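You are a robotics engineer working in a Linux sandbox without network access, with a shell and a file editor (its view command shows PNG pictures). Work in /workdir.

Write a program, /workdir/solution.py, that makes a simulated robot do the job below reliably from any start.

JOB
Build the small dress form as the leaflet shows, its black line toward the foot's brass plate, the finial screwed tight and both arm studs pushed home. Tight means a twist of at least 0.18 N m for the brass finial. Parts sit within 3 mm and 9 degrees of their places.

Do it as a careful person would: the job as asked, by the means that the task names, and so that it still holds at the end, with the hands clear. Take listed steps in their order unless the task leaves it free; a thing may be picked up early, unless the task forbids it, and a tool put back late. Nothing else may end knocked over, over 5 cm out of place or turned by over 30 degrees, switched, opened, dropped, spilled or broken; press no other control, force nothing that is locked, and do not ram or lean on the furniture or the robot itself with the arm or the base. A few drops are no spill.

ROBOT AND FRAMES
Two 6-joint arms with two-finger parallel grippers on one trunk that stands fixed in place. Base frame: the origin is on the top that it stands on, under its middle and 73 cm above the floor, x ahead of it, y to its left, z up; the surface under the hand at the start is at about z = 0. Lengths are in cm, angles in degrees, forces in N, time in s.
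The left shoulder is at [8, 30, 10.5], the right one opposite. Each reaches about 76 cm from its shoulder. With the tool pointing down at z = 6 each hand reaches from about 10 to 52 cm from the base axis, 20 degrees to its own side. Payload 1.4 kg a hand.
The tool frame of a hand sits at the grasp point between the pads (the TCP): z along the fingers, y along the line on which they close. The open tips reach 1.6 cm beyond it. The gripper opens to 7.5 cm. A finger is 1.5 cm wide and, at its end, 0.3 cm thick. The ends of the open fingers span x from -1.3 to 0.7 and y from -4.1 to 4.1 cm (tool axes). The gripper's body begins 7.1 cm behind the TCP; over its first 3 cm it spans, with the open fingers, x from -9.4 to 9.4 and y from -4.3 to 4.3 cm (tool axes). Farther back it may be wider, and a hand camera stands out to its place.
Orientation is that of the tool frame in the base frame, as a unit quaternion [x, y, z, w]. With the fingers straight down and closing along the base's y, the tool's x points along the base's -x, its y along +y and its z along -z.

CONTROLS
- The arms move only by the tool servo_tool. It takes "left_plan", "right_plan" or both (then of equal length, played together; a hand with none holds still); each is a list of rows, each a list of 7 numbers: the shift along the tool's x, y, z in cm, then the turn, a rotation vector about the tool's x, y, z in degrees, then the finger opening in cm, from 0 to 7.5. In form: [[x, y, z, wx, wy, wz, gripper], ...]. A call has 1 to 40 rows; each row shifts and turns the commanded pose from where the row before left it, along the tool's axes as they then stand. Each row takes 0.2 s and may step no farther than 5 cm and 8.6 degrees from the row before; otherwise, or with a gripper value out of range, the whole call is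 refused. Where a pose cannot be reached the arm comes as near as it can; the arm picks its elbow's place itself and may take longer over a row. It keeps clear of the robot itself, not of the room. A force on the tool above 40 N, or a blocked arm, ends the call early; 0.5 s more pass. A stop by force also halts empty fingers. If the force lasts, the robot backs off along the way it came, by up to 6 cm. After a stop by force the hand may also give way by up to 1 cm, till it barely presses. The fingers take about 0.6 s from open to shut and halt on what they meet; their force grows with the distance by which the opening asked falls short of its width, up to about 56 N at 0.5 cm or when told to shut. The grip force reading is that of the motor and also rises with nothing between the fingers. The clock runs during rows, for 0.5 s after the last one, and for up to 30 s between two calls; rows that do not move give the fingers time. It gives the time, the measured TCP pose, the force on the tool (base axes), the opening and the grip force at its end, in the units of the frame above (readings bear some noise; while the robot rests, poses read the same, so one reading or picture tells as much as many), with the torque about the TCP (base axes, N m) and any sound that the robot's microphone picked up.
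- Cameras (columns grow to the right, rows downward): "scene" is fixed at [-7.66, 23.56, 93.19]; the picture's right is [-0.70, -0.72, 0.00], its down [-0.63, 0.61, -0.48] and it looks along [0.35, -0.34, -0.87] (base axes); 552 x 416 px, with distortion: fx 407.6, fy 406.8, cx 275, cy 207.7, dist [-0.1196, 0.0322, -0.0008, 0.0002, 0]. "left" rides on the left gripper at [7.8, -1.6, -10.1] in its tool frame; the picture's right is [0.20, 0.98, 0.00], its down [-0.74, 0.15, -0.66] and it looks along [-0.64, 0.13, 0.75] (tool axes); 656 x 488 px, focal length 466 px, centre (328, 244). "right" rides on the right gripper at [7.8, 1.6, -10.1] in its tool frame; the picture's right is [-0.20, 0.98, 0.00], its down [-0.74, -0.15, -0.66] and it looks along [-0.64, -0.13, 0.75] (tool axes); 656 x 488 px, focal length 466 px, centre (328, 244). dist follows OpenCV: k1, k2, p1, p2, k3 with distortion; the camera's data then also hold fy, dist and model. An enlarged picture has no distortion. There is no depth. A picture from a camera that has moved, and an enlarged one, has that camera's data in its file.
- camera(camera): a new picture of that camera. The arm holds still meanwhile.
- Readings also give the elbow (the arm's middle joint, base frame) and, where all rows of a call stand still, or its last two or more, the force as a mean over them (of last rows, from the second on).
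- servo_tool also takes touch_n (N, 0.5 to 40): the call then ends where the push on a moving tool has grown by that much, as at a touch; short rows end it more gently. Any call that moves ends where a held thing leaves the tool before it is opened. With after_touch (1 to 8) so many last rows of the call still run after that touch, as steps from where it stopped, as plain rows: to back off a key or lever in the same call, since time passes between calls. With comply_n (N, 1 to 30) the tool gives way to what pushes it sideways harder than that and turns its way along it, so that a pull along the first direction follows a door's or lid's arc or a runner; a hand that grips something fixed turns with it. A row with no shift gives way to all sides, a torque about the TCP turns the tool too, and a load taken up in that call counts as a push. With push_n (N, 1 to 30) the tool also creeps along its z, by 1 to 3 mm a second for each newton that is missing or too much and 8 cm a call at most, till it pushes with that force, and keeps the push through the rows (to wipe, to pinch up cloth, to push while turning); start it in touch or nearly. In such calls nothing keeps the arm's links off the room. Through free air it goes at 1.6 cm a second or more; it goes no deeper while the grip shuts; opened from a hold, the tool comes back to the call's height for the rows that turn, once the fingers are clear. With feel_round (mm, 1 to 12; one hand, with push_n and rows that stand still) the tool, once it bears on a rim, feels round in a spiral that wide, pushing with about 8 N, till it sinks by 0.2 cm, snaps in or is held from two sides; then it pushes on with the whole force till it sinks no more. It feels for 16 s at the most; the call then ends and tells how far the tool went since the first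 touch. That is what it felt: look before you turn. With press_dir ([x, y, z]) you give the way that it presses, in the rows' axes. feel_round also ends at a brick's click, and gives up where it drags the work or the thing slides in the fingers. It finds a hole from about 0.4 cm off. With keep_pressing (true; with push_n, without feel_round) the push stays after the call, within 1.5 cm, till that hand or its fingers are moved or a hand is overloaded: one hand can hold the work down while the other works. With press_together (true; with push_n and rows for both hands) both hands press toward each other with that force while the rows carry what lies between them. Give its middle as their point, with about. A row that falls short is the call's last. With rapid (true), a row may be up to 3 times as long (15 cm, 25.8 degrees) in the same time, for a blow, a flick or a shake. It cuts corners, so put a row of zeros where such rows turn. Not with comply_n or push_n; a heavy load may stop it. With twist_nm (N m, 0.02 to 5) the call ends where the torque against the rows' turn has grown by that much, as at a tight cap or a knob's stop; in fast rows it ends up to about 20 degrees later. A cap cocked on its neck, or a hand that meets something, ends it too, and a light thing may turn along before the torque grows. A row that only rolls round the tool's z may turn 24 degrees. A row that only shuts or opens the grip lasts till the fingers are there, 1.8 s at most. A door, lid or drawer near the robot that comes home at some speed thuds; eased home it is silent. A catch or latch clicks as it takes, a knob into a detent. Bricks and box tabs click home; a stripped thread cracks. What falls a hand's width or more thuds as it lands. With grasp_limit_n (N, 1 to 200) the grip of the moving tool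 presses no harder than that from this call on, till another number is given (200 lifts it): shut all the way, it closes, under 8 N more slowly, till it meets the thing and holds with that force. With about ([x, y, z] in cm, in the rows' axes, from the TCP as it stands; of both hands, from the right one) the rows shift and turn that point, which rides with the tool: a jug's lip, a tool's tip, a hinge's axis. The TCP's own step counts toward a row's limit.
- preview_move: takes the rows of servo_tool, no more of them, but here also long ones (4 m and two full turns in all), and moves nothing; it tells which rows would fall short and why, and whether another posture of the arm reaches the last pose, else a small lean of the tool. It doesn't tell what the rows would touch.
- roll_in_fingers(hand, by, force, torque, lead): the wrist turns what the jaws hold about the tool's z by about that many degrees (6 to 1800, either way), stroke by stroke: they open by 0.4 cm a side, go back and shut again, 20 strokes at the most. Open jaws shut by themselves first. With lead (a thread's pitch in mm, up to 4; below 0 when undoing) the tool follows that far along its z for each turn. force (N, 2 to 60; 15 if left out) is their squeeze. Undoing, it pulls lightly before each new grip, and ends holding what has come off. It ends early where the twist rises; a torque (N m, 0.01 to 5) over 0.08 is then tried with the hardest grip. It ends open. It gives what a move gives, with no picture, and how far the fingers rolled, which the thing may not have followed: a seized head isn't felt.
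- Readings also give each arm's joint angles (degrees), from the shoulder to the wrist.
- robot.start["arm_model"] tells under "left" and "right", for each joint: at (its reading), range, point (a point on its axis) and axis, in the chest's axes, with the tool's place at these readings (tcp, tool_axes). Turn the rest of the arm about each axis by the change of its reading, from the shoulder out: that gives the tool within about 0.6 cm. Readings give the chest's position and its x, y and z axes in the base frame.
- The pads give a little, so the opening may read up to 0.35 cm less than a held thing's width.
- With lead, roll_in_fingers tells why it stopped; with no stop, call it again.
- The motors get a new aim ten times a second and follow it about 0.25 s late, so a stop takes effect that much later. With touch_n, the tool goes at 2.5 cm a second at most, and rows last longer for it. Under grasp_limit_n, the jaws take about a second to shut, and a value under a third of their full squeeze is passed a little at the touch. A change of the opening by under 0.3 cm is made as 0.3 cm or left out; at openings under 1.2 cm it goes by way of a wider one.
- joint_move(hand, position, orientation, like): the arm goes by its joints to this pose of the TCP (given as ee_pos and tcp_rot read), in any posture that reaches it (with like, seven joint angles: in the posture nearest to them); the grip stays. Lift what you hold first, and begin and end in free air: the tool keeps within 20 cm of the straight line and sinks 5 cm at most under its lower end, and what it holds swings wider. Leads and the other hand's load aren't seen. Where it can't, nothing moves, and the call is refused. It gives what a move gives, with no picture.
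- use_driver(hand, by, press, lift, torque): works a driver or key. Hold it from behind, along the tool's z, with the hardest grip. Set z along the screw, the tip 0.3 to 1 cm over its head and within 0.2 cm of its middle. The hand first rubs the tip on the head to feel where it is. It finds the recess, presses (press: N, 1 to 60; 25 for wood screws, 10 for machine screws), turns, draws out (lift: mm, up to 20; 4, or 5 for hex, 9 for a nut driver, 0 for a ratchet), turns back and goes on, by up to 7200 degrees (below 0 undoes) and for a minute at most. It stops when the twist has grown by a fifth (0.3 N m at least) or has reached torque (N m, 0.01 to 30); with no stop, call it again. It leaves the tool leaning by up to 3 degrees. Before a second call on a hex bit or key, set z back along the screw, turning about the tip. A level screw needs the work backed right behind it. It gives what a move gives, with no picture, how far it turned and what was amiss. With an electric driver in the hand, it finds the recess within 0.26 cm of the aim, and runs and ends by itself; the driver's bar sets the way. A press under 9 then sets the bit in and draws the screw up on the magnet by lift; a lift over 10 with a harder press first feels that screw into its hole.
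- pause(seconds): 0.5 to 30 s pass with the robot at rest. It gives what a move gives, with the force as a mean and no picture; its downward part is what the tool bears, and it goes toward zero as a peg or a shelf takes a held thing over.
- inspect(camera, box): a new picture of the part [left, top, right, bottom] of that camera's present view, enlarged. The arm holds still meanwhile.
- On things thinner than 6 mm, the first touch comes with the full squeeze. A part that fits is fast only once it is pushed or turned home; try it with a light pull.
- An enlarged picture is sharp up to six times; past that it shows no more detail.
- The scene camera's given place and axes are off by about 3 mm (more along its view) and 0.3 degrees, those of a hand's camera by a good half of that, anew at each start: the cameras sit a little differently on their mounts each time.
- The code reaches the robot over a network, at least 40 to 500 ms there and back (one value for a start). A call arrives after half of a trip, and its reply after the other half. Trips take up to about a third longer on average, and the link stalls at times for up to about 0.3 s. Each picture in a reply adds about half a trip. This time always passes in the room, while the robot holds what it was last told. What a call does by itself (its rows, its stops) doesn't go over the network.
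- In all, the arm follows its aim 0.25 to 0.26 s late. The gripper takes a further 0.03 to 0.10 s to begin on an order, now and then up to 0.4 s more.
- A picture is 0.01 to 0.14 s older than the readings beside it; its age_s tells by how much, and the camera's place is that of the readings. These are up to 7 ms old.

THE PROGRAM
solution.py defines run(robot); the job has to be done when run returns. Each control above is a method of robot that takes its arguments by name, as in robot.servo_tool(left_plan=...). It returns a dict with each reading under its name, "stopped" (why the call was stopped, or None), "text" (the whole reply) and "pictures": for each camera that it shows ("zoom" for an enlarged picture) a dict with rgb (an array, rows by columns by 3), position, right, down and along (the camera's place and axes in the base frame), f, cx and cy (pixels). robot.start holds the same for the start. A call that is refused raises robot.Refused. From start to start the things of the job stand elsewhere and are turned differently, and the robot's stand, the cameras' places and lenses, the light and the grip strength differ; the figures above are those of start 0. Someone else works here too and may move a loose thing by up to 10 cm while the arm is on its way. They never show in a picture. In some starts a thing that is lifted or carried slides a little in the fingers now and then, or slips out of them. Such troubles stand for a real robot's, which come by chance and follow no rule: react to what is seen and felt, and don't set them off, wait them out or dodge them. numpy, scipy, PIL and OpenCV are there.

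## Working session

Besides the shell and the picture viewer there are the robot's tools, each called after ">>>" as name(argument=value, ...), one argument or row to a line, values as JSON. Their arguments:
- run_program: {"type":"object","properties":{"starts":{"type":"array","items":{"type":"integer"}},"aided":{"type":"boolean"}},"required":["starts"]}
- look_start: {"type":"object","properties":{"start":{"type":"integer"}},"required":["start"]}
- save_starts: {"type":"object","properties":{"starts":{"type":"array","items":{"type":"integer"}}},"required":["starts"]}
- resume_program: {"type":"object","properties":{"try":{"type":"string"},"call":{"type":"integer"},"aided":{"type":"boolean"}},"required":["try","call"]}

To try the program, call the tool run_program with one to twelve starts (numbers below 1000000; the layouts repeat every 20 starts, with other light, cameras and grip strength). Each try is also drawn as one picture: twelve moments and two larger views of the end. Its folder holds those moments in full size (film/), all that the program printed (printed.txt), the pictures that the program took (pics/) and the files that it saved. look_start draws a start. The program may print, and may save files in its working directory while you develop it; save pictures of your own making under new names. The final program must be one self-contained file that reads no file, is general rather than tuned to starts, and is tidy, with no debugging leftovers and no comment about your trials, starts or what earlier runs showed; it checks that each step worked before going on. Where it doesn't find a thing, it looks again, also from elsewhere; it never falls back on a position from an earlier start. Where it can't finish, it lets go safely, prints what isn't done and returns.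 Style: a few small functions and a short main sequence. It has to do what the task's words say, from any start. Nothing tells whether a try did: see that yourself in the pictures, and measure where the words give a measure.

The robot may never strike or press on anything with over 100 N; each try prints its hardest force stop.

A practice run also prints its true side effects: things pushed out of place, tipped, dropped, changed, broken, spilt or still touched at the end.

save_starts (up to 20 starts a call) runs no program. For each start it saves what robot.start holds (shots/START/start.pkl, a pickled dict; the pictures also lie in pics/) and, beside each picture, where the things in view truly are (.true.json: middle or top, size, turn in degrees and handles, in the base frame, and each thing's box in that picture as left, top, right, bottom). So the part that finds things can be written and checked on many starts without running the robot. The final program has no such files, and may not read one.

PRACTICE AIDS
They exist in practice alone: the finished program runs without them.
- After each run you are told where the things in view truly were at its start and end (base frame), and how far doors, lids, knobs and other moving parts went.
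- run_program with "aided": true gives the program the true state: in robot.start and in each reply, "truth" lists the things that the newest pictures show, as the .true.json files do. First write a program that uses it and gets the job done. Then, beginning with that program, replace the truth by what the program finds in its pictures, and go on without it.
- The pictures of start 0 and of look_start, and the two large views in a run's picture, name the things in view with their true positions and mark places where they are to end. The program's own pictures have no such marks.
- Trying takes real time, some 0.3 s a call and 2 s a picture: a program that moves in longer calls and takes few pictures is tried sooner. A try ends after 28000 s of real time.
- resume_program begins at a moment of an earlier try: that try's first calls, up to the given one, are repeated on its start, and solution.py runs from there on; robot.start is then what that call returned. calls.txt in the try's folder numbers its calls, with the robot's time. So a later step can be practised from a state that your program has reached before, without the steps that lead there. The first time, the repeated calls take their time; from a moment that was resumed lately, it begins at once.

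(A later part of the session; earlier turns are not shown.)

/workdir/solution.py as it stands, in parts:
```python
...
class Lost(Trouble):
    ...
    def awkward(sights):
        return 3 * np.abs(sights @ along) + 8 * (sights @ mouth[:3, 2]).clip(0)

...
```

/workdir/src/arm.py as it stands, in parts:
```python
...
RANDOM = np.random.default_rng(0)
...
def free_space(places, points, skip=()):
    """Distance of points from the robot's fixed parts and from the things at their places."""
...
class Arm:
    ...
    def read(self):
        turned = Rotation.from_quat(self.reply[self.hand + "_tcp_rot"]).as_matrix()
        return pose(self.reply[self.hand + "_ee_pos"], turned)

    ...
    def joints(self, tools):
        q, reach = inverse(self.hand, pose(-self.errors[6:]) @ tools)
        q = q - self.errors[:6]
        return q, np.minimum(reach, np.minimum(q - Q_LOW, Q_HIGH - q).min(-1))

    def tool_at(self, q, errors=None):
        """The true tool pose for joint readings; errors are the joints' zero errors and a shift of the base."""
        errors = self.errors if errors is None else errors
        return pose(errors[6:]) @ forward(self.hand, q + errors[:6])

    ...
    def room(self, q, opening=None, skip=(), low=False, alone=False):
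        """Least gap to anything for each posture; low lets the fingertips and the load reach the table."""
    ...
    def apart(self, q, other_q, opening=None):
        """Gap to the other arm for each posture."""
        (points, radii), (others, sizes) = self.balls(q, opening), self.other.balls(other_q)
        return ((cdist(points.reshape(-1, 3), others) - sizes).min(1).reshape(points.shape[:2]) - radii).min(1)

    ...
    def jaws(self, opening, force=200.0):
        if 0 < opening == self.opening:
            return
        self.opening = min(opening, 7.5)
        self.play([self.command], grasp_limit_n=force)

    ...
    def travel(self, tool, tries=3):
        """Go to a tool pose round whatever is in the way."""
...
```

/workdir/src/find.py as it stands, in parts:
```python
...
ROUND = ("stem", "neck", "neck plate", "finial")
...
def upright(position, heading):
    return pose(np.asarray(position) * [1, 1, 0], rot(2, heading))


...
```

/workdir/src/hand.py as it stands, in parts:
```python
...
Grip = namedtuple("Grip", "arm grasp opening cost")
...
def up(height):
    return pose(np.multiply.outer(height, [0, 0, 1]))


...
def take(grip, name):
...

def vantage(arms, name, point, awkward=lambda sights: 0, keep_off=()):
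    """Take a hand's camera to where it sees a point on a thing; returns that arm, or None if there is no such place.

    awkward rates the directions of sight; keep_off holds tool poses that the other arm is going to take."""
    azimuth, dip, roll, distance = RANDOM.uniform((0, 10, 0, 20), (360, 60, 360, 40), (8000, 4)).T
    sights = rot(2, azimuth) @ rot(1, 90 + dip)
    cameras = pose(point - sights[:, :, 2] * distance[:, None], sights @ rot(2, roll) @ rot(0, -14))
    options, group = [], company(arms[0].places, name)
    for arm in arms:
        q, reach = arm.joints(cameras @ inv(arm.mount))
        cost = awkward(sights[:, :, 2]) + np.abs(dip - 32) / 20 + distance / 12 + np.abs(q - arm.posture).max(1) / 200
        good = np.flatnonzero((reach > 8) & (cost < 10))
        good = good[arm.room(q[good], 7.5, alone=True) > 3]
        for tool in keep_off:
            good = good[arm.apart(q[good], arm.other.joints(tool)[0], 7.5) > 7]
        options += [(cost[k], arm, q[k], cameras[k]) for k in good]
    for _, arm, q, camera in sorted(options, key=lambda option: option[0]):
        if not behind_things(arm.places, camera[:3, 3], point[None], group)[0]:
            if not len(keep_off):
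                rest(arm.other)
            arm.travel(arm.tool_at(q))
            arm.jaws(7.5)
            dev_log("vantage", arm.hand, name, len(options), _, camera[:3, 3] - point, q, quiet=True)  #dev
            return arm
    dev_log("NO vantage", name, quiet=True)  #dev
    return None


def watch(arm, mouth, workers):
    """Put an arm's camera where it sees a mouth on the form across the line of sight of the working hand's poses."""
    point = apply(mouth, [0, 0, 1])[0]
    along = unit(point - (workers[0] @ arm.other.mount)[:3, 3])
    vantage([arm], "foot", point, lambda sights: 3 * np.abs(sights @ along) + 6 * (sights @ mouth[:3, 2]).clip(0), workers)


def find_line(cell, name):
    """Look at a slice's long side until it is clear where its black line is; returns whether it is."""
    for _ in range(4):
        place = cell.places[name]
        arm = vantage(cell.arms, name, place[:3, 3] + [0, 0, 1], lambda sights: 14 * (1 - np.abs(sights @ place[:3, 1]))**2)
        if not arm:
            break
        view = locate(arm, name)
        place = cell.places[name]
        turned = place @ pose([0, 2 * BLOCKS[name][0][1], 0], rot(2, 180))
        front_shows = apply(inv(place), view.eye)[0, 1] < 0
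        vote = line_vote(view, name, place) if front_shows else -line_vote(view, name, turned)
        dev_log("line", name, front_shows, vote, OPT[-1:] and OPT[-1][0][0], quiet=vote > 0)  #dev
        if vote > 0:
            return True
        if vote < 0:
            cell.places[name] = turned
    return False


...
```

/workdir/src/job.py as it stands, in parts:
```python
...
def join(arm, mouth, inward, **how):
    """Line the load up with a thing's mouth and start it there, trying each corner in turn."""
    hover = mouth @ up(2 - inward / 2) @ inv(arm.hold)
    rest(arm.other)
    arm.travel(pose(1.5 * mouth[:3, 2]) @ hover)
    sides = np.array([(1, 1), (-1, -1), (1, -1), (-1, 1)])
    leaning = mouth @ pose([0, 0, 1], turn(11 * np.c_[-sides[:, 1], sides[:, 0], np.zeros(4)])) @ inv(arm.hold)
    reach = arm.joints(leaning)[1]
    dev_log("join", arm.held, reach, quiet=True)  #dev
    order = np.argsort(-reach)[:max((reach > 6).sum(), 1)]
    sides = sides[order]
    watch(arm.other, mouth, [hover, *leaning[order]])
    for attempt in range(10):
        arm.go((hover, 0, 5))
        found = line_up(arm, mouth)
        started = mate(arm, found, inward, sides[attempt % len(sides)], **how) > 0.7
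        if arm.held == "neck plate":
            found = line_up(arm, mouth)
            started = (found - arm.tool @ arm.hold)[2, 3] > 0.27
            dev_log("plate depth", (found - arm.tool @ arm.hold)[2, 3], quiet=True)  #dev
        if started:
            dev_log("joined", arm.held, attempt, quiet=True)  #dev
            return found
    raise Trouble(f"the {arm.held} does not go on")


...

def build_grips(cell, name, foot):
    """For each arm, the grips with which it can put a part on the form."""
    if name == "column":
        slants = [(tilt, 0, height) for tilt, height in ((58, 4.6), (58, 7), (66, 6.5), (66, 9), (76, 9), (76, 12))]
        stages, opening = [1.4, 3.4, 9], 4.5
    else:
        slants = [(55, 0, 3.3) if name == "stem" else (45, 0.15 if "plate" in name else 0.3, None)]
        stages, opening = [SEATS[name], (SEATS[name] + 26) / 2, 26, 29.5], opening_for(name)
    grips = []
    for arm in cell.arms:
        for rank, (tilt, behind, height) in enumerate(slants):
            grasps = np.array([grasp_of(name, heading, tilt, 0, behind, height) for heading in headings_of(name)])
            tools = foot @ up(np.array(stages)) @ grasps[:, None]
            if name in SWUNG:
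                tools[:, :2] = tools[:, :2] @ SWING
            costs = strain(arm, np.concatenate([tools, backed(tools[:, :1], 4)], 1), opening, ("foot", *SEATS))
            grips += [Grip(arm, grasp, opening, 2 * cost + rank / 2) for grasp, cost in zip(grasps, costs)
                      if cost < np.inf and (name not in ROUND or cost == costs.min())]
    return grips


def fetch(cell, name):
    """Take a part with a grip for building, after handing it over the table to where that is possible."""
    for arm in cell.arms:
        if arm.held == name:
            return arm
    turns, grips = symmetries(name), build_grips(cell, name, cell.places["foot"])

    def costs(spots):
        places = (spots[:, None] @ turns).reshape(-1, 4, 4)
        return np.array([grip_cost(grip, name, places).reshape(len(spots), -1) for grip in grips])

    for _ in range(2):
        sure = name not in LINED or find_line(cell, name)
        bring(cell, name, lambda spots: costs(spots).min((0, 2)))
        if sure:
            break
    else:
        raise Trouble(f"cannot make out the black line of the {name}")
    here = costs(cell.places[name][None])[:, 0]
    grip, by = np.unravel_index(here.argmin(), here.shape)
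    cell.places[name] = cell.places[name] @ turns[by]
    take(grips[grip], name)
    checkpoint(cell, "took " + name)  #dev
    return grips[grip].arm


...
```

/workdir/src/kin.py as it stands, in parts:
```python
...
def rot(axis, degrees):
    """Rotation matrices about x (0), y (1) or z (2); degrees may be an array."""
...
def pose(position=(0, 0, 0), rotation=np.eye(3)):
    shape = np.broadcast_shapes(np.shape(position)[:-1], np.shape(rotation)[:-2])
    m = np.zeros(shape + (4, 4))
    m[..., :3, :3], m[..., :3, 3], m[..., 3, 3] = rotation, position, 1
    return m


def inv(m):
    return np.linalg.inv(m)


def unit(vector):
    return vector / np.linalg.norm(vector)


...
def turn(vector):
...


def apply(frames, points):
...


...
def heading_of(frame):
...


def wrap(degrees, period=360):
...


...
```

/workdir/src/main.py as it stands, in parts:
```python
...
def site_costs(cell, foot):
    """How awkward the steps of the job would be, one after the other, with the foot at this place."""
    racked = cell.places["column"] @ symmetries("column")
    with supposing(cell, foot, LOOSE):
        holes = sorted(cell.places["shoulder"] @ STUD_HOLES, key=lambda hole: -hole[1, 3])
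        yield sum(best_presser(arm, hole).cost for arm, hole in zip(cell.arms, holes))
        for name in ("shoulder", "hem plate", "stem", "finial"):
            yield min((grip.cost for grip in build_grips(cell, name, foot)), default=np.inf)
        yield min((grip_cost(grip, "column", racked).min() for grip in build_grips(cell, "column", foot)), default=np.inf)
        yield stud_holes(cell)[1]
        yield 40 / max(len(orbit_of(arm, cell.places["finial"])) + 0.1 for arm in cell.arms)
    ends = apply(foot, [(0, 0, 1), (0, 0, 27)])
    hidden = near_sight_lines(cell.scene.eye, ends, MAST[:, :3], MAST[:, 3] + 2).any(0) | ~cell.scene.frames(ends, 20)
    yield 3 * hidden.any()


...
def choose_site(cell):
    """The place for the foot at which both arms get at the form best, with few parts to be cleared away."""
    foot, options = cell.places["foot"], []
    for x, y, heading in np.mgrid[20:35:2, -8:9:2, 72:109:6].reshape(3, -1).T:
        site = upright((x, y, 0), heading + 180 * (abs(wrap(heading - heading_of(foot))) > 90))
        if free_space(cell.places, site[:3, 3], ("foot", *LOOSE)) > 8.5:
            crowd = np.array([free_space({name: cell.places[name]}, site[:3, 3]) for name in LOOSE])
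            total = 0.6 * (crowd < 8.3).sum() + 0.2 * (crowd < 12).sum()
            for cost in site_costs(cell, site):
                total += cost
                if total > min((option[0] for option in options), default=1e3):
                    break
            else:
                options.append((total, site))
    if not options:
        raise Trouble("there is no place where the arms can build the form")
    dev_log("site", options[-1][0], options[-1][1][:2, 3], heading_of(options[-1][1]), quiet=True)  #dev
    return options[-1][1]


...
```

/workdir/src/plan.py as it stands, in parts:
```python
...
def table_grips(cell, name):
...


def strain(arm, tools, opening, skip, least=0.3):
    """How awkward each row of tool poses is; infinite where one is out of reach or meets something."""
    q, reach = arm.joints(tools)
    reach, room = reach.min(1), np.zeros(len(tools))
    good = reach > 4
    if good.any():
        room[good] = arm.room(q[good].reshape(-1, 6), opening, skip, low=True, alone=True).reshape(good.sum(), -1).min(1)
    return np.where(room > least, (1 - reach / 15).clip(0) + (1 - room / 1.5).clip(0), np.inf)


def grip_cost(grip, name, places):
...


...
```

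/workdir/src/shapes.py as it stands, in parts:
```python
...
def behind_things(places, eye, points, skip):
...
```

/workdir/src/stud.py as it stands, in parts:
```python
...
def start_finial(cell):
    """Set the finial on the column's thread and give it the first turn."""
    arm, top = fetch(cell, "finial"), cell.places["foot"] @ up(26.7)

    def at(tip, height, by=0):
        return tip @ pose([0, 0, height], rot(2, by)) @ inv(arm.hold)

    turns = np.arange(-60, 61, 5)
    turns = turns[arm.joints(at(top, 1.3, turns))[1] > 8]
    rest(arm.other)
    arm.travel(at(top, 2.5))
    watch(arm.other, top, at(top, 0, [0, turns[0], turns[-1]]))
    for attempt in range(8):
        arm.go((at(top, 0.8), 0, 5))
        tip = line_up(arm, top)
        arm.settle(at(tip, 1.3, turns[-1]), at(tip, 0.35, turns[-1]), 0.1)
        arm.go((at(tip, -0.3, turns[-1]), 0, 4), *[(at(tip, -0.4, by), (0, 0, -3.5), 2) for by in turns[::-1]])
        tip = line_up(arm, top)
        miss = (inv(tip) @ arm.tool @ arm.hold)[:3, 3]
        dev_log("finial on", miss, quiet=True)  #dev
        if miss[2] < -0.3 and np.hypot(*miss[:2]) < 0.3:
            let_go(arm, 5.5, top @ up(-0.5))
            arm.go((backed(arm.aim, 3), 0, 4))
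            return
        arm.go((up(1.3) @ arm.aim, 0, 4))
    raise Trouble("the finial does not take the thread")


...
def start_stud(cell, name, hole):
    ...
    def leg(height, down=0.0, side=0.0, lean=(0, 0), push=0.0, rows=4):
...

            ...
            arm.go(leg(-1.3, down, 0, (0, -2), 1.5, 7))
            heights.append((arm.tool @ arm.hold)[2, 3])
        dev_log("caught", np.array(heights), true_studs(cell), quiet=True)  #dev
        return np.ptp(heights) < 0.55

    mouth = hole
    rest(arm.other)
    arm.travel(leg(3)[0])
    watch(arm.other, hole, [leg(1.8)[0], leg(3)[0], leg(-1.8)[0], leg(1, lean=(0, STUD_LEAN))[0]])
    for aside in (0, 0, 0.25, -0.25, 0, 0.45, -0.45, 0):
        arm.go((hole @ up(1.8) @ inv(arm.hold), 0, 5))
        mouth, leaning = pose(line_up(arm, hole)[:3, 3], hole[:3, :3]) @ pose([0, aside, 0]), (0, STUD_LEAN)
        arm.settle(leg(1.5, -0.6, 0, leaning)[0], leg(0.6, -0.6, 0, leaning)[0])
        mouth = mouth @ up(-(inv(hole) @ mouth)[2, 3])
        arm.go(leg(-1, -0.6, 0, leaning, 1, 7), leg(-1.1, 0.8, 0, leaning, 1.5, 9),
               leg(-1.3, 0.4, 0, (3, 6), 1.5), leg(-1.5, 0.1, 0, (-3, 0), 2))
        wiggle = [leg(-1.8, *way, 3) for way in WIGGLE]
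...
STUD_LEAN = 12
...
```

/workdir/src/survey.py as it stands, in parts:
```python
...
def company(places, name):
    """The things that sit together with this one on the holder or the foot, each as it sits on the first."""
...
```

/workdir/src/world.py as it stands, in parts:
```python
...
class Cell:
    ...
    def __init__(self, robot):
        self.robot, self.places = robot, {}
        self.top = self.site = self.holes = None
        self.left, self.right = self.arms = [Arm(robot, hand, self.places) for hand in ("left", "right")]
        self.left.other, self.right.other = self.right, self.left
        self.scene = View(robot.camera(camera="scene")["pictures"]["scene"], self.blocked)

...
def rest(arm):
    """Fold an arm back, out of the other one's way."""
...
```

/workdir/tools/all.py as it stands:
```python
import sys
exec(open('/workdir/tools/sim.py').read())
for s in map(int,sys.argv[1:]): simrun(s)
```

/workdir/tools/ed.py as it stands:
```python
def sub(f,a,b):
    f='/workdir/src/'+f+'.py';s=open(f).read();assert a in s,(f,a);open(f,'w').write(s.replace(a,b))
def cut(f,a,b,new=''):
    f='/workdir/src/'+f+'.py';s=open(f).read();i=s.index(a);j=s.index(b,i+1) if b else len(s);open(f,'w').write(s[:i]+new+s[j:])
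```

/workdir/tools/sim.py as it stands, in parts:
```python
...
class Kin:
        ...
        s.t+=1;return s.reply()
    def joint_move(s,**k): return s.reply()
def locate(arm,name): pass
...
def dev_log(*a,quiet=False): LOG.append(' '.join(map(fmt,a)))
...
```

```bash
cd /workdir && python3 - <<'E'
exec(open('tools/ed.py').read())
cut('hand','def vantage','def find_line','''def outlook(arm, name, point, awkward, keep_off=()):
    """The cost and posture of the best place for a hand's camera to see a point on a thing.

    awkward rates the directions of sight; keep_off holds tool poses that the other arm is going to take."""
    azimuth, dip, roll, distance = RANDOM.uniform((0, 10, 0, 20), (360, 60, 360, 44), (8000, 4)).T
    sights = rot(2, azimuth) @ rot(1, 90 + dip)
    cameras = pose(point - sights[:, :, 2] * distance[:, None], sights @ rot(2, roll) @ rot(0, -14))
    q, reach = arm.joints(cameras @ inv(arm.mount))
    cost = awkward(sights[:, :, 2]) + np.abs(dip - 32) / 20 + distance / 12 + np.abs(q - arm.posture).max(1) / 200
    good = np.flatnonzero((reach > 8) & (cost < 10))
    good = good[arm.room(q[good], 7.5, alone=True) > 3]
    for tool in keep_off:
        good = good[arm.apart(q[good], arm.other.joints(tool)[0], 7.5) > 7]
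    for k in good[np.argsort(cost[good])]:
        if not behind_things(arm.places, cameras[k, :3, 3], point[None], company(arm.places, name))[0]:
            return cost[k], q[k]
    return np.inf, None


def vantage(arms, *wish):
    """Take the hand with the best outlook there; returns its arm, or None if neither has one."""
    cost, q, arm = min(((*outlook(arm, *wish), arm) for arm in arms), key=lambda option: option[0])
    dev_log("NO vantage" if q is None else "vantage", arm.hand, wish[0], cost, q, quiet=True)  #dev
    if q is None:
        return None
    if arm.other in arms:
        rest(arm.other)
    arm.travel(arm.tool_at(q))
    arm.jaws(7.5)
    return arm


def watching(worker, mouth, tools):
    """The wish to see a mouth on the form across the line of sight of the hand that works there in these poses."""
    point = apply(mouth, [0, 0, 1])[0]
    along = unit(point - (tools[0] @ worker.mount)[:3, 3])
    return "foot", point, lambda sights: 3 * np.abs(sights @ along) + 6 * (sights @ mouth[:3, 2]).clip(0), tools


''')
cut('job','def join','    for attempt in range(10)','''def corners_in_reach(arm, mouth, grasp):
    """The corners toward which the arm can lean a part over a mouth, easiest first, with its poses and room to spare."""
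    sides = np.array([(1, 1), (-1, -1), (1, -1), (-1, 1)])
    leaning = mouth @ pose([0, 0, 1], turn(11 * np.c_[-sides[:, 1], sides[:, 0], np.zeros(4)])) @ grasp
    reach = arm.joints(leaning)[1]
    order = np.argsort(-reach)[:max((reach > 6).sum(), 1)]
    return sides[order], [mouth @ up(2) @ grasp, *leaning[order]], reach.max()


def join(arm, mouth, inward, **how):
    """Line the load up with a thing's mouth and start it there, trying each corner in turn."""
    hover = mouth @ up(2 - inward / 2) @ inv(arm.hold)
    rest(arm.other)
    arm.travel(up(1.5) @ hover)
    sides, tools, _ = corners_in_reach(arm, mouth, inv(arm.hold))
    dev_log("join", arm.hand, arm.held, sides.tolist(), _, quiet=True)  #dev
    vantage([arm.other], *watching(arm, mouth, tools))
''')
sub('stud','watch(arm.other, top, at(top, 0, [0, turns[0], turns[-1]]))','vantage([arm.other], *watching(arm, top, at(top, 0, [0, turns[0], turns[-1]])))')
sub('stud','watch(arm.other, hole, [leg(1.8)[0], leg(3)[0], leg(-1.8)[0], leg(1, lean=(0, STUD_LEAN))[0]])','vantage([arm.other], *watching(arm, hole, [leg(3)[0], leg(-1.8)[0], leg(1, lean=(0, STUD_LEAN))[0]]))')
cut('job','            grips += [Grip(arm, grasp, opening, 2','def fetch','''            mouth = foot @ up(3.38 if name == "column" else 25.4)
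            for grasp, cost in zip(grasps, costs):
                if cost < np.inf:
                    cost += max(1 - corners_in_reach(arm, mouth, grasp)[2] / 20, 0)
                    grips.append(Grip(arm, grasp, opening, 2 * cost + rank / 2 + 3 * (arm is not cell.builder)))
    if name in ROUND:
        grips = list({grip.arm: grip for grip in sorted(grips, key=lambda grip: -grip.cost)}.values())
    return grips


''')
sub('world','self.top = self.site = self.holes = None','self.top = self.holes = None\n        self.unwatched = []')
sub('job','3 * (arm is not cell.builder)','5 * (arm.hand in cell.unwatched)')
sub('job','''            mouth = foot @ up(3.38 if name == "column" else 25.4)
''','')
sub('job','    grips = []\n    for arm in cell.arms:\n        for rank','    grips, mouth = [], foot @ up(3.38 if name == "column" else 25.4)\n    for arm in cell.arms:\n        for rank')
# cost of being watched goes into each grip
cut('job','            for grasp, cost in zip(grasps, costs):','def fetch','''            if name in ROUND:
                costs[costs.argsort()[1:]] = np.inf
            for grasp, cost in zip(grasps[costs < np.inf], costs[costs < np.inf]):
                _, leaning, spare = corners_in_reach(arm, mouth, grasp)
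                watched = outlook(arm.other, *watching(arm, mouth, leaning))[0] if thorough else 0
                cost += max(1 - spare / 20, 0) + np.clip(watched - 4, 0, 6) / 2
                grips.append(Grip(arm, grasp, opening, 2 * cost + rank / 2))
    return grips


''')
sub('job','def build_grips(cell, name, foot):\n    """For each arm, the grips with which it can put a part on the form."""','def build_grips(cell, name, foot, thorough=True):\n    """The grips with which an arm can put a part on the form; thorough also asks how well the other arm could watch."""')
sub('world','\n        self.unwatched = []','')
sub('plan','(1 - reach / 15).clip(0) + (1 - room / 1.5).clip(0)','(1 - reach / 15).clip(0) + (1 - reach / 90) / 10 + (1 - room / 1.5).clip(0)')
sub('main','build_grips(cell, name, foot))','build_grips(cell, name, foot, False))')
sub('main','build_grips(cell, "column", foot)), default=np.inf)','build_grips(cell, "column", foot, False)),\n                  default=np.inf)')
sub('main','''    ends = apply(foot,''','''        yield 3 * min(grip.cost for grip in build_grips(cell, "shoulder", foot))
    ends = apply(foot,''')
cut('main','    foot, options = cell.places["foot"], []','            for cost in site_costs','''    foot, options = cell.places["foot"], []
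    moving = np.array([min(grip_cost(grip, name, cell.places[name][None])[0] for grip in table_grips(cell, name))
                       for name in LOOSE])
    grid = np.mgrid[18:43:2, -14:15:2, 60:121:6].reshape(3, -1).T
    for x, y, heading in grid[np.abs((grid - (26, 0, 90)) / (1, 1, 4)).sum(1).argsort()]:
        site = upright((x, y, 0), heading + 180 * (abs(wrap(heading - heading_of(foot))) > 90))
        if free_space(cell.places, site[:3, 3], ("foot", *LOOSE)) > 8.2:
            crowd = np.array([free_space({name: cell.places[name]}, site[:3, 3]) for name in LOOSE])
            total = 0.5 * moving[crowd < 9].sum() + 0.2 * (crowd < 12).sum()
''')
E
echo "Arm.bent=lambda a,q,f:forward(a.hand,q)" >> tools/sim.py
cat > tools/all.sh <<'E'
export OMP_NUM_THREADS=1 OPENBLAS_NUM_THREADS=1; cd /workdir; (timeout 1500 python3 -u tools/all.py $1 > /tmp/a.txt 2>&1 & timeout 1500 python3 -u tools/all.py $2 > /tmp/b.txt 2>&1; wait); cat /tmp/a.txt /tmp/b.txt | uniq | cut -c1-200
E
bash tools/all.sh "5 0 1 2" "10 11 12 3"
```

```text
5 ['site 5.17 [28. -2.] 102.00'] moves neck foot hip waist rib t 1440 cpu [2] 97
0 ['site 6.98 [26.  0.] -72.00', 'NO vantage left foot inf None'] moves hem stem foot hem waist rib bust shoulder t 1540 cpu [2] 118
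1 ['site 4.54 [20. -2.] 78.00'] moves foot stem hem hip rib bust shoulder finial t 1538 cpu [2] 110
2 ['site 7.55 [26. -2.] -78.00', 'NO vantage left foot inf None'] moves hem rib shoulder foot hip waist rib bust t 1530 cpu [2] 107
10 ['site 10.06 [32. 12.] 120.00', 'NO vantage left foot inf None'] moves hem rib foot hip waist rib shoulder shoulder t 1499 cpu [3] 31
11 ['site 5.76 [18. -2.] -78.00'] moves neck foot hip rib t 1375 cpu [1] 111
   12 place the foot FAIL no way to take the waist ['place_foot', 'bring', 'next_move']
12 ['site 5.40 [20.  2.] 84.00', 'site 5.44 [20.  2.] -72.00', 'site 5.15 [20.  2.] 84.00'] moves  t 0 cpu [] 0
3 ['site 5.43 [24.  2.] -102.00'] moves stem neck foot hip waist rib bust shoulder t 1525 cpu [2] 127
```

```bash
cd /workdir && wc -l src/*.py && cat src/main.py
```

```text
   361 src/arm.py
    90 src/calib.py
    94 src/dv.py
   111 src/e0.py
   117 src/find.py
   250 src/hand.py
   177 src/job.py
   123 src/kin.py
   238 src/main.py
    83 src/plan.py
   173 src/see.py
   147 src/shapes.py
   269 src/stud.py
   124 src/survey.py
    73 src/world.py
     0 src/x0.py
    20 src/x1.py
    24 src/x10.py
    12 src/x11.py
    13 src/x12.py
     6 src/x13.py
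    12 src/x14.py
    12 src/x15.py
    12 src/x16.py
    14 src/x17.py
    14 src/x18.py
     5 src/x19.py
     9 src/x2.py
    15 src/x20.py
    37 src/x3.py
    19 src/x4.py
    14 src/x5.py
    27 src/x6.py
    31 src/x7.py
    33 src/x8.py
    16 src/x9.py
  2775 total


# ---------------------------------------------------------------- the building site

LOOSE = (*SLICES, *ROUND)


@contextmanager
def supposing(cell, foot, without=()):
    """For planning: the form stands finished on this foot, and only the given loose parts are gone from the table."""
    real = dict(cell.places)
    cell.places.update({"foot": foot, **{name: foot @ up(SEATS[name]) for name in ("column", *without)}})
    try:
        yield
    finally:
        cell.places.clear()
        cell.places.update(real)


def site_costs(cell, foot):
    """How awkward the steps of the job would be, one after the other, with the foot at this place."""
    racked = cell.places["column"] @ symmetries("column")
    with supposing(cell, foot, LOOSE):
        holes = sorted(cell.places["shoulder"] @ STUD_HOLES, key=lambda hole: -hole[1, 3])
        yield sum(best_presser(arm, hole).cost for arm, hole in zip(cell.arms, holes))
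        for name in ("shoulder", "hem plate", "stem", "finial"):
            yield min((grip.cost for grip in build_grips(cell, name, foot, False)), default=np.inf)
        yield min((grip_cost(grip, "column", racked).min() for grip in build_grips(cell, "column", foot, False)),
                  default=np.inf)
        yield stud_holes(cell)[1]
        yield 40 / max(len(orbit_of(arm, cell.places["finial"])) + 0.1 for arm in cell.arms)
        yield 3 * min(grip.cost for grip in build_grips(cell, "shoulder", foot))
    ends = apply(foot, [(0, 0, 1), (0, 0, 27)])
    hidden = near_sight_lines(cell.scene.eye, ends, MAST[:, :3], MAST[:, 3] + 2).any(0) | ~cell.scene.frames(ends, 20)
    yield 3 * hidden.any()


def in_the_way(cell, name, site, spots):
    """For each spot of a loose part, infinite if it is on the site or could not be taken beside the form."""
    near = np.linalg.norm((spots - site)[:, :2, 3], axis=1) - BLOCKS[name][0][2] - 6.8
    with supposing(cell, site, [other for other in LOOSE if SEATS[other] < SEATS[name]]):
        costs = np.min([grip_cost(grip, name, spots) for grip in table_grips(cell, name)], 0)
    return np.where((near > 1.2) & (costs < 4), 0, np.inf)


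def choose_site(cell):
    """The place for the foot at which both arms get at the form best, with few parts to be cleared away."""
    foot, options = cell.places["foot"], []
    moving = np.array([min(grip_cost(grip, name, cell.places[name][None])[0] for grip in table_grips(cell, name))
                       for name in LOOSE])
    grid = np.mgrid[18:43:2, -14:15:2, 60:121:6].reshape(3, -1).T
    for x, y, heading in grid[np.abs((grid - (26, 0, 90)) / (1, 1, 4)).sum(1).argsort()]:
        site = upright((x, y, 0), heading + 180 * (abs(wrap(heading - heading_of(foot))) > 90))
        if free_space(cell.places, site[:3, 3], ("foot", *LOOSE)) > 8.2:
            crowd = np.array([free_space({name: cell.places[name]}, site[:3, 3]) for name in LOOSE])
            total = 0.5 * moving[crowd < 9].sum() + 0.2 * (crowd < 12).sum()
            for cost in site_costs(cell, site):
                total += cost
                if total > min((option[0] for option in options), default=1e3):
                    break
            else:
                options.append((total, site))
    if not options:
        raise Trouble("there is no place where the arms can build the form")
    dev_log("site", options[-1][0], options[-1][1][:2, 3], heading_of(options[-1][1]), quiet=True)  #dev
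    return options[-1][1]


def place_foot(cell):
    site = choose_site(cell)
    for name in LOOSE:
        if in_the_way(cell, name, site, cell.places[name][None])[0]:
            bring(cell, name, lambda spots: in_the_way(cell, name, site, spots) + (16 - gap(site, spots)[0]).clip(0) / 6)

    def off_site(spots):
        shift, angle = gap(site, spots)
        return np.where((shift < 1.2) & (angle < 4), 0, np.inf)

    bring(cell, "foot", off_site, [site])


# ---------------------------------------------------------------- the finished form

def lean_of(cell):
    """How far the finial stands beside the foot's axis, by the scene camera; None if that cannot be seen."""
    points = apply(cell.places["foot"], [(0, 0, 27), (5, 0, 1), (-5, 0, 1), (0, 5, 1), (0, -5, 1)])
    for arm in cell.arms:
        stand_aside(arm, cell.scene.eye, points)
    view, shifts = cell.overview(points[:3]), []
    for group in ({"foot": cell.places["foot"]}, crown(cell.places)):
        place = next(iter(group.values()))
        mesh = joined({name: inv(place) @ at for name, at in group.items()})
        found = fit([view], mesh, [place], 2.5, (1, 1, 0.02, 0.5, 0.5, 3), (*group, "column"))
        dev_log("lean", found.score, found.seen, (found.pose - place)[:3, 3], quiet=True)  #dev
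        if found.score < 0.3:
            return None
        shifts.append((found.pose - place)[:3, 3] * [1, 1, 0])
    return shifts[1] - shifts[0]


def straighten(cell):
    """The column has play in the foot and can stay leaning; stand it upright by the finial."""
    for attempt in range(5):
        lean, finial = lean_of(cell), cell.places["finial"]
        if attempt if lean is None else np.linalg.norm(lean) < 0.55:
            return
        arm, grasps = go_to_finial(cell)
        axis, grasp = sweep_back(arm, finial, grasps), grasps[len(grasps) // 2]
        arm.go(*[(axis @ grasp, 0, 1) for grasp in grasps[:len(grasps) // 2]])
        arm.settle(up(0.5) @ axis @ grasp, axis @ grasp, 0.2)
        arm.jaws(0, 15)
        goal = pose((finial - axis)[:3, 3] * [1, 1, 0] if lean is None else -lean) @ arm.tool
        for _ in range(2):
            arm.go((goal, 0, 6))
            arm.trim()
        arm.jaws(3.2)
        arm.jaws(5.5)
        arm.go((backed(arm.aim, 4), 0, 4))
    raise Trouble("the form does not stay upright")


# ---------------------------------------------------------------- the whole job

def keep_track(cell):
    """Notice the loose things at whose places the scene camera shows bare table."""
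    view = View(cell.robot.camera(camera="scene")["pictures"]["scene"], cell.blocked)
    for name in ("holder", *LOOSE):
        if name in cell.places and cell.places[name][2, 3] < 0.6:
            _, y, a, b, _, _, top = BLOCKS[name][0]
            inside, around = (apply(cell.places[name], ring(z, share * a, share * b, 2) + [0, y, 0])
                              for z, share in ((top, 0.7), (0, 2.2)))
            inside, around = inside[view.shows(inside, (name,))], around[view.shows(around)]
            if min(len(inside), len(around)) > 12:
                tints = [np.median(tint(sample(view.rgb, view.project(points))), 0) for points in (inside, around)]
                if np.linalg.norm((tints[0] - tints[1]) / TINT_SPREAD) < 0.5:
                    dev_log("gone", name, tints[0] - tints[1])  #dev
                    find_again(cell, name)


def put_aside(cell, arm):
    """Set the load down at the easiest free spot."""
    grip, spots = Grip(arm, inv(arm.hold), opening_for(arm.held), 0), free_spots(cell, arm.held, 1000)
    costs = grip_cost(grip, arm.held, spots) + gap(arm.tool, spots)[0] / 50
    if np.isinf(costs).all():
        raise Trouble(f"no place to put the {arm.held} down")
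    rest(arm.other)
    set_down(grip, spots[costs.argmin()])


def come_clear(arm):
    """After a mishap, draw the hand back from whatever it stands at; a threaded load goes up off the column."""
    arm.anchor()
    if arm.held in SEATS:
        x, y, z = (inv(arm.places["foot"]) @ arm.tool @ arm.hold)[:3, 3]
        top = 4 if np.hypot(x, y) > 3 or arm.held == "column" else 27.5
        arm.go((up(max(top + 1 - z, 0)) @ arm.aim, 0, int(2 * (top - z))))
    elif arm.room(arm.q[None])[0] < 1:
        if not arm.held and arm.width > 0.5:
            arm.jaws(arm.width + 1.5)
        ways = np.array([backed(arm.aim, 4), up(4) @ arm.aim, up(2) @ backed(arm.aim, 3)])
        q, reach = arm.joints(ways)
        arm.go((ways[np.argmax(arm.room(q) + reach.clip(max=0))], 0, 6))


def recover(cell, trouble):
    """Free the hands and find what has been lost, so that the step can begin anew."""
    lost = [trouble.name] if isinstance(trouble, Lost) else []
    for arm in cell.arms:
        if arm.held:
            arm.jaws(0)
        if arm.held and arm.width < 0.5:
            lost.append(arm.held)
            load = arm.tool @ arm.hold
            cell.places[arm.held] = upright(load[:3, 3], heading_of(load))
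            arm.held, arm.weight = None, 0.0
        come_clear(arm)
    for arm in cell.arms:
        if arm.held in ("foot", *LOOSE):
            lost = [name for name in lost if name != arm.held]
            check_hold(arm)
            put_aside(cell, arm)
    for name in dict.fromkeys(lost):
        if name in cell.places:
            find_again(cell, name)


def persist(cell, step, *names):
    """Carry out a step, and after a mishap put things in order and begin it again."""
    trouble = None
    for _ in range(6):
        try:
            if trouble:
                recover(cell, trouble)
            keep_track(cell)
            return step(cell, *names)
        except Trouble as error:
            trouble = error
            dev_trouble(cell, trouble)  #dev
    raise trouble


def withdraw(cell):
    """Put down whatever the hands hold and fold the arms back."""
    with suppress(Trouble):
        for arm in cell.arms:
            come_clear(arm)
            if arm.held:
                put_aside(cell, arm)
    for arm in cell.arms:
        with suppress(Trouble):
            rest(arm)


STEPS = {
    "find the parts": (survey,),
    "place the foot": (place_foot,),
    "set the column": (set_column,),
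    **{f"thread the {name}": (thread, name) for name in list(SEATS)[1:-1]},
    "start the finial": (start_finial,),
    "tighten the finial": (tighten_finial,),
    **{f"push {name} home": (fit_stud, name) for name in STUDS},
    "stand the form upright": (straighten,),
}


def run(robot):
    cell, todo = Cell(robot), dict(STEPS)
    cell = start(robot); todo = {k: v for k, v in todo.items() if k not in cell.__dict__.setdefault("done", [])}  #dev
    try:
        for title, step in list(todo.items()):
            persist(cell, *step)
            del todo[title]
            cell.done.append(title); checkpoint(cell, "%02d" % len(cell.done))  #dev
        print("The dress form is built.")
    except (Trouble, robot.Refused) as trouble:
        print(f"Stopped: {trouble}. Not done: {', '.join(todo)}.")
    withdraw(cell)
    dev_end(cell)  #dev
```

```bash
cd /workdir && cat src/plan.py && cat tools/all.sh && cat tools/b.sh
```

```text
# ---------------------------------------------------------------- choosing grips and spots

GRIP_HEIGHTS = {"foot": 3.4, "stem": 2.6, "finial": 2.4, "hip": 2.2, "bust": 2.1, "rib": 2.2, "hem plate": 1.72,
                "neck plate": 1.72}


def grasp_of(name, heading, tilt, lean=0, behind=0.0, height=None):
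    """A tool pose in a thing's frame, with the pads across its middle or some way behind that."""
    height = height or GRIP_HEIGHTS.get(name, 1.9) + (BLOCKS[name][0][3] + 1) * abs(np.sin(np.radians(lean)))
    back = rot(2, heading)[:, 0] * (behind + np.sin(np.radians(tilt)))
    return tool_pose([0, BLOCKS[name][0][1], height] - back, heading, tilt, lean)


def headings_of(name):
    return range(0, 360, 30 if name in ROUND else 180 if name in SLICES else 90)


def opening_for(name):
    return 6.0 if name == "foot" else min(2 * BLOCKS[name][0][3] + 2.5, 7.5)


def table_grips(cell, name):
    slants = [(tilt, 0) for tilt in (0, 20, 40, -25)]
    if name in SLICES:
        slants += [(tilt, lean) for tilt in (0, 35) for lean in (-16, -8, 8, 16)]
    return [Grip(arm, grasp_of(name, heading, tilt, lean), opening_for(name), 1 + abs(tilt) / 100 + abs(lean) / 6)
            for arm in cell.arms for heading in headings_of(name) for tilt, lean in slants]


def strain(arm, tools, opening, skip, least=0.3):
    """How awkward each row of tool poses is; infinite where one is out of reach or meets something."""
    q, reach = arm.joints(tools)
    reach, room = reach.min(1), np.zeros(len(tools))
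    good = reach > 4
    if good.any():
        room[good] = arm.room(q[good].reshape(-1, 6), opening, skip, low=True, alone=True).reshape(good.sum(), -1).min(1)
    return np.where(room > least, (1 - reach / 15).clip(0) + (1 - reach / 90) / 10 + (1 - room / 1.5).clip(0), np.inf)


def grip_cost(grip, name, places):
    tools = places @ grip.grasp
    stages = np.stack([tools, backed(tools, 3), backed(tools), up(6) @ tools], 1)
    return grip.cost + strain(grip.arm, stages, grip.opening, (name,))


def free_spots(cell, name, count=250):
    """Places for a thing on the part of the table that the things themselves stood on."""
    spots = np.c_[RANDOM.uniform((12, -50), (50, 50), (4000, 2)), np.zeros(4000)]
    spots = spots[[cv2.pointPolygonTest(cell.top, tuple(spot[:2]), True) > 3 for spot in spots]]
    spots = spots[free_space(cell.places, spots, (name,)) > BLOCKS[name][0][2] + 1.5][:count]
    return upright(spots, RANDOM.uniform(0, 360, len(spots)))


def next_move(cell, name, spots, ends):
    """The grip and spot that begin the easiest way over the table to a spot with a low end cost.

    The first spot is where the thing stands; None means that it had best stay there."""
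    if ends[0] < ends.min() + 1:
        return None
    grips = table_grips(cell, name)
    costs, remaining = np.array([grip_cost(grip, name, spots) for grip in grips]) / 2, ends
    for _ in range(4):
        onward = (costs + remaining)[:, 1:]
        remaining = np.minimum(ends, (costs + onward.min(1, keepdims=True)).min(0))
    if np.isinf(remaining[0]):
        raise Trouble(f"no way to take the {name}")
    best = (costs[:, 0] + onward.min(1)).argmin()
    dev_log("move", name, grips[best].arm.hand, grips[best].cost, remaining[0], ends[0], spots[1 + onward[best].argmin()][:2, 3], quiet=True)  #dev
    return (grips[best], spots[1 + onward[best].argmin()]) if remaining[0] < ends[0] else None


def bring(cell, name, end_cost, targets=()):
    """Hand a thing over the table until its place has a low end cost."""
    for _ in range(6):
        spots = np.array([cell.places[name], *targets, *free_spots(cell, name)])
        move = next_move(cell, name, spots, end_cost(spots))
        if move is None:
            return
        take(move[0], name)
        set_down(*move)
    raise Trouble(f"the {name} does not get to a good place")
export OMP_NUM_THREADS=1 OPENBLAS_NUM_THREADS=1; cd /workdir; (timeout 1500 python3 -u tools/all.py $1 > /tmp/a.txt 2>&1 & timeout 1500 python3 -u tools/all.py $2 > /tmp/b.txt 2>&1; wait); cat /tmp/a.txt /tmp/b.txt | uniq | cut -c1-200
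#!/bin/bash
# usage: b.sh xN [checkpoint.pkl]
cd /workdir; f=""; for m in kin shapes see arm world find calib survey hand plan job stud main; do [ -f src/$m.py ] && f="$f src/$m.py"; done
cat $f src/dv.py src/$1.py > solution.py
[ -n "$2" ] && echo "STATE='$(base64 -w0 $2)'" >> solution.py && python3 -c "import pickle;print('call',pickle.load(open('$2','rb'))['calls'])"
python3 -c "import ast;ast.parse(open('solution.py').read())"
```

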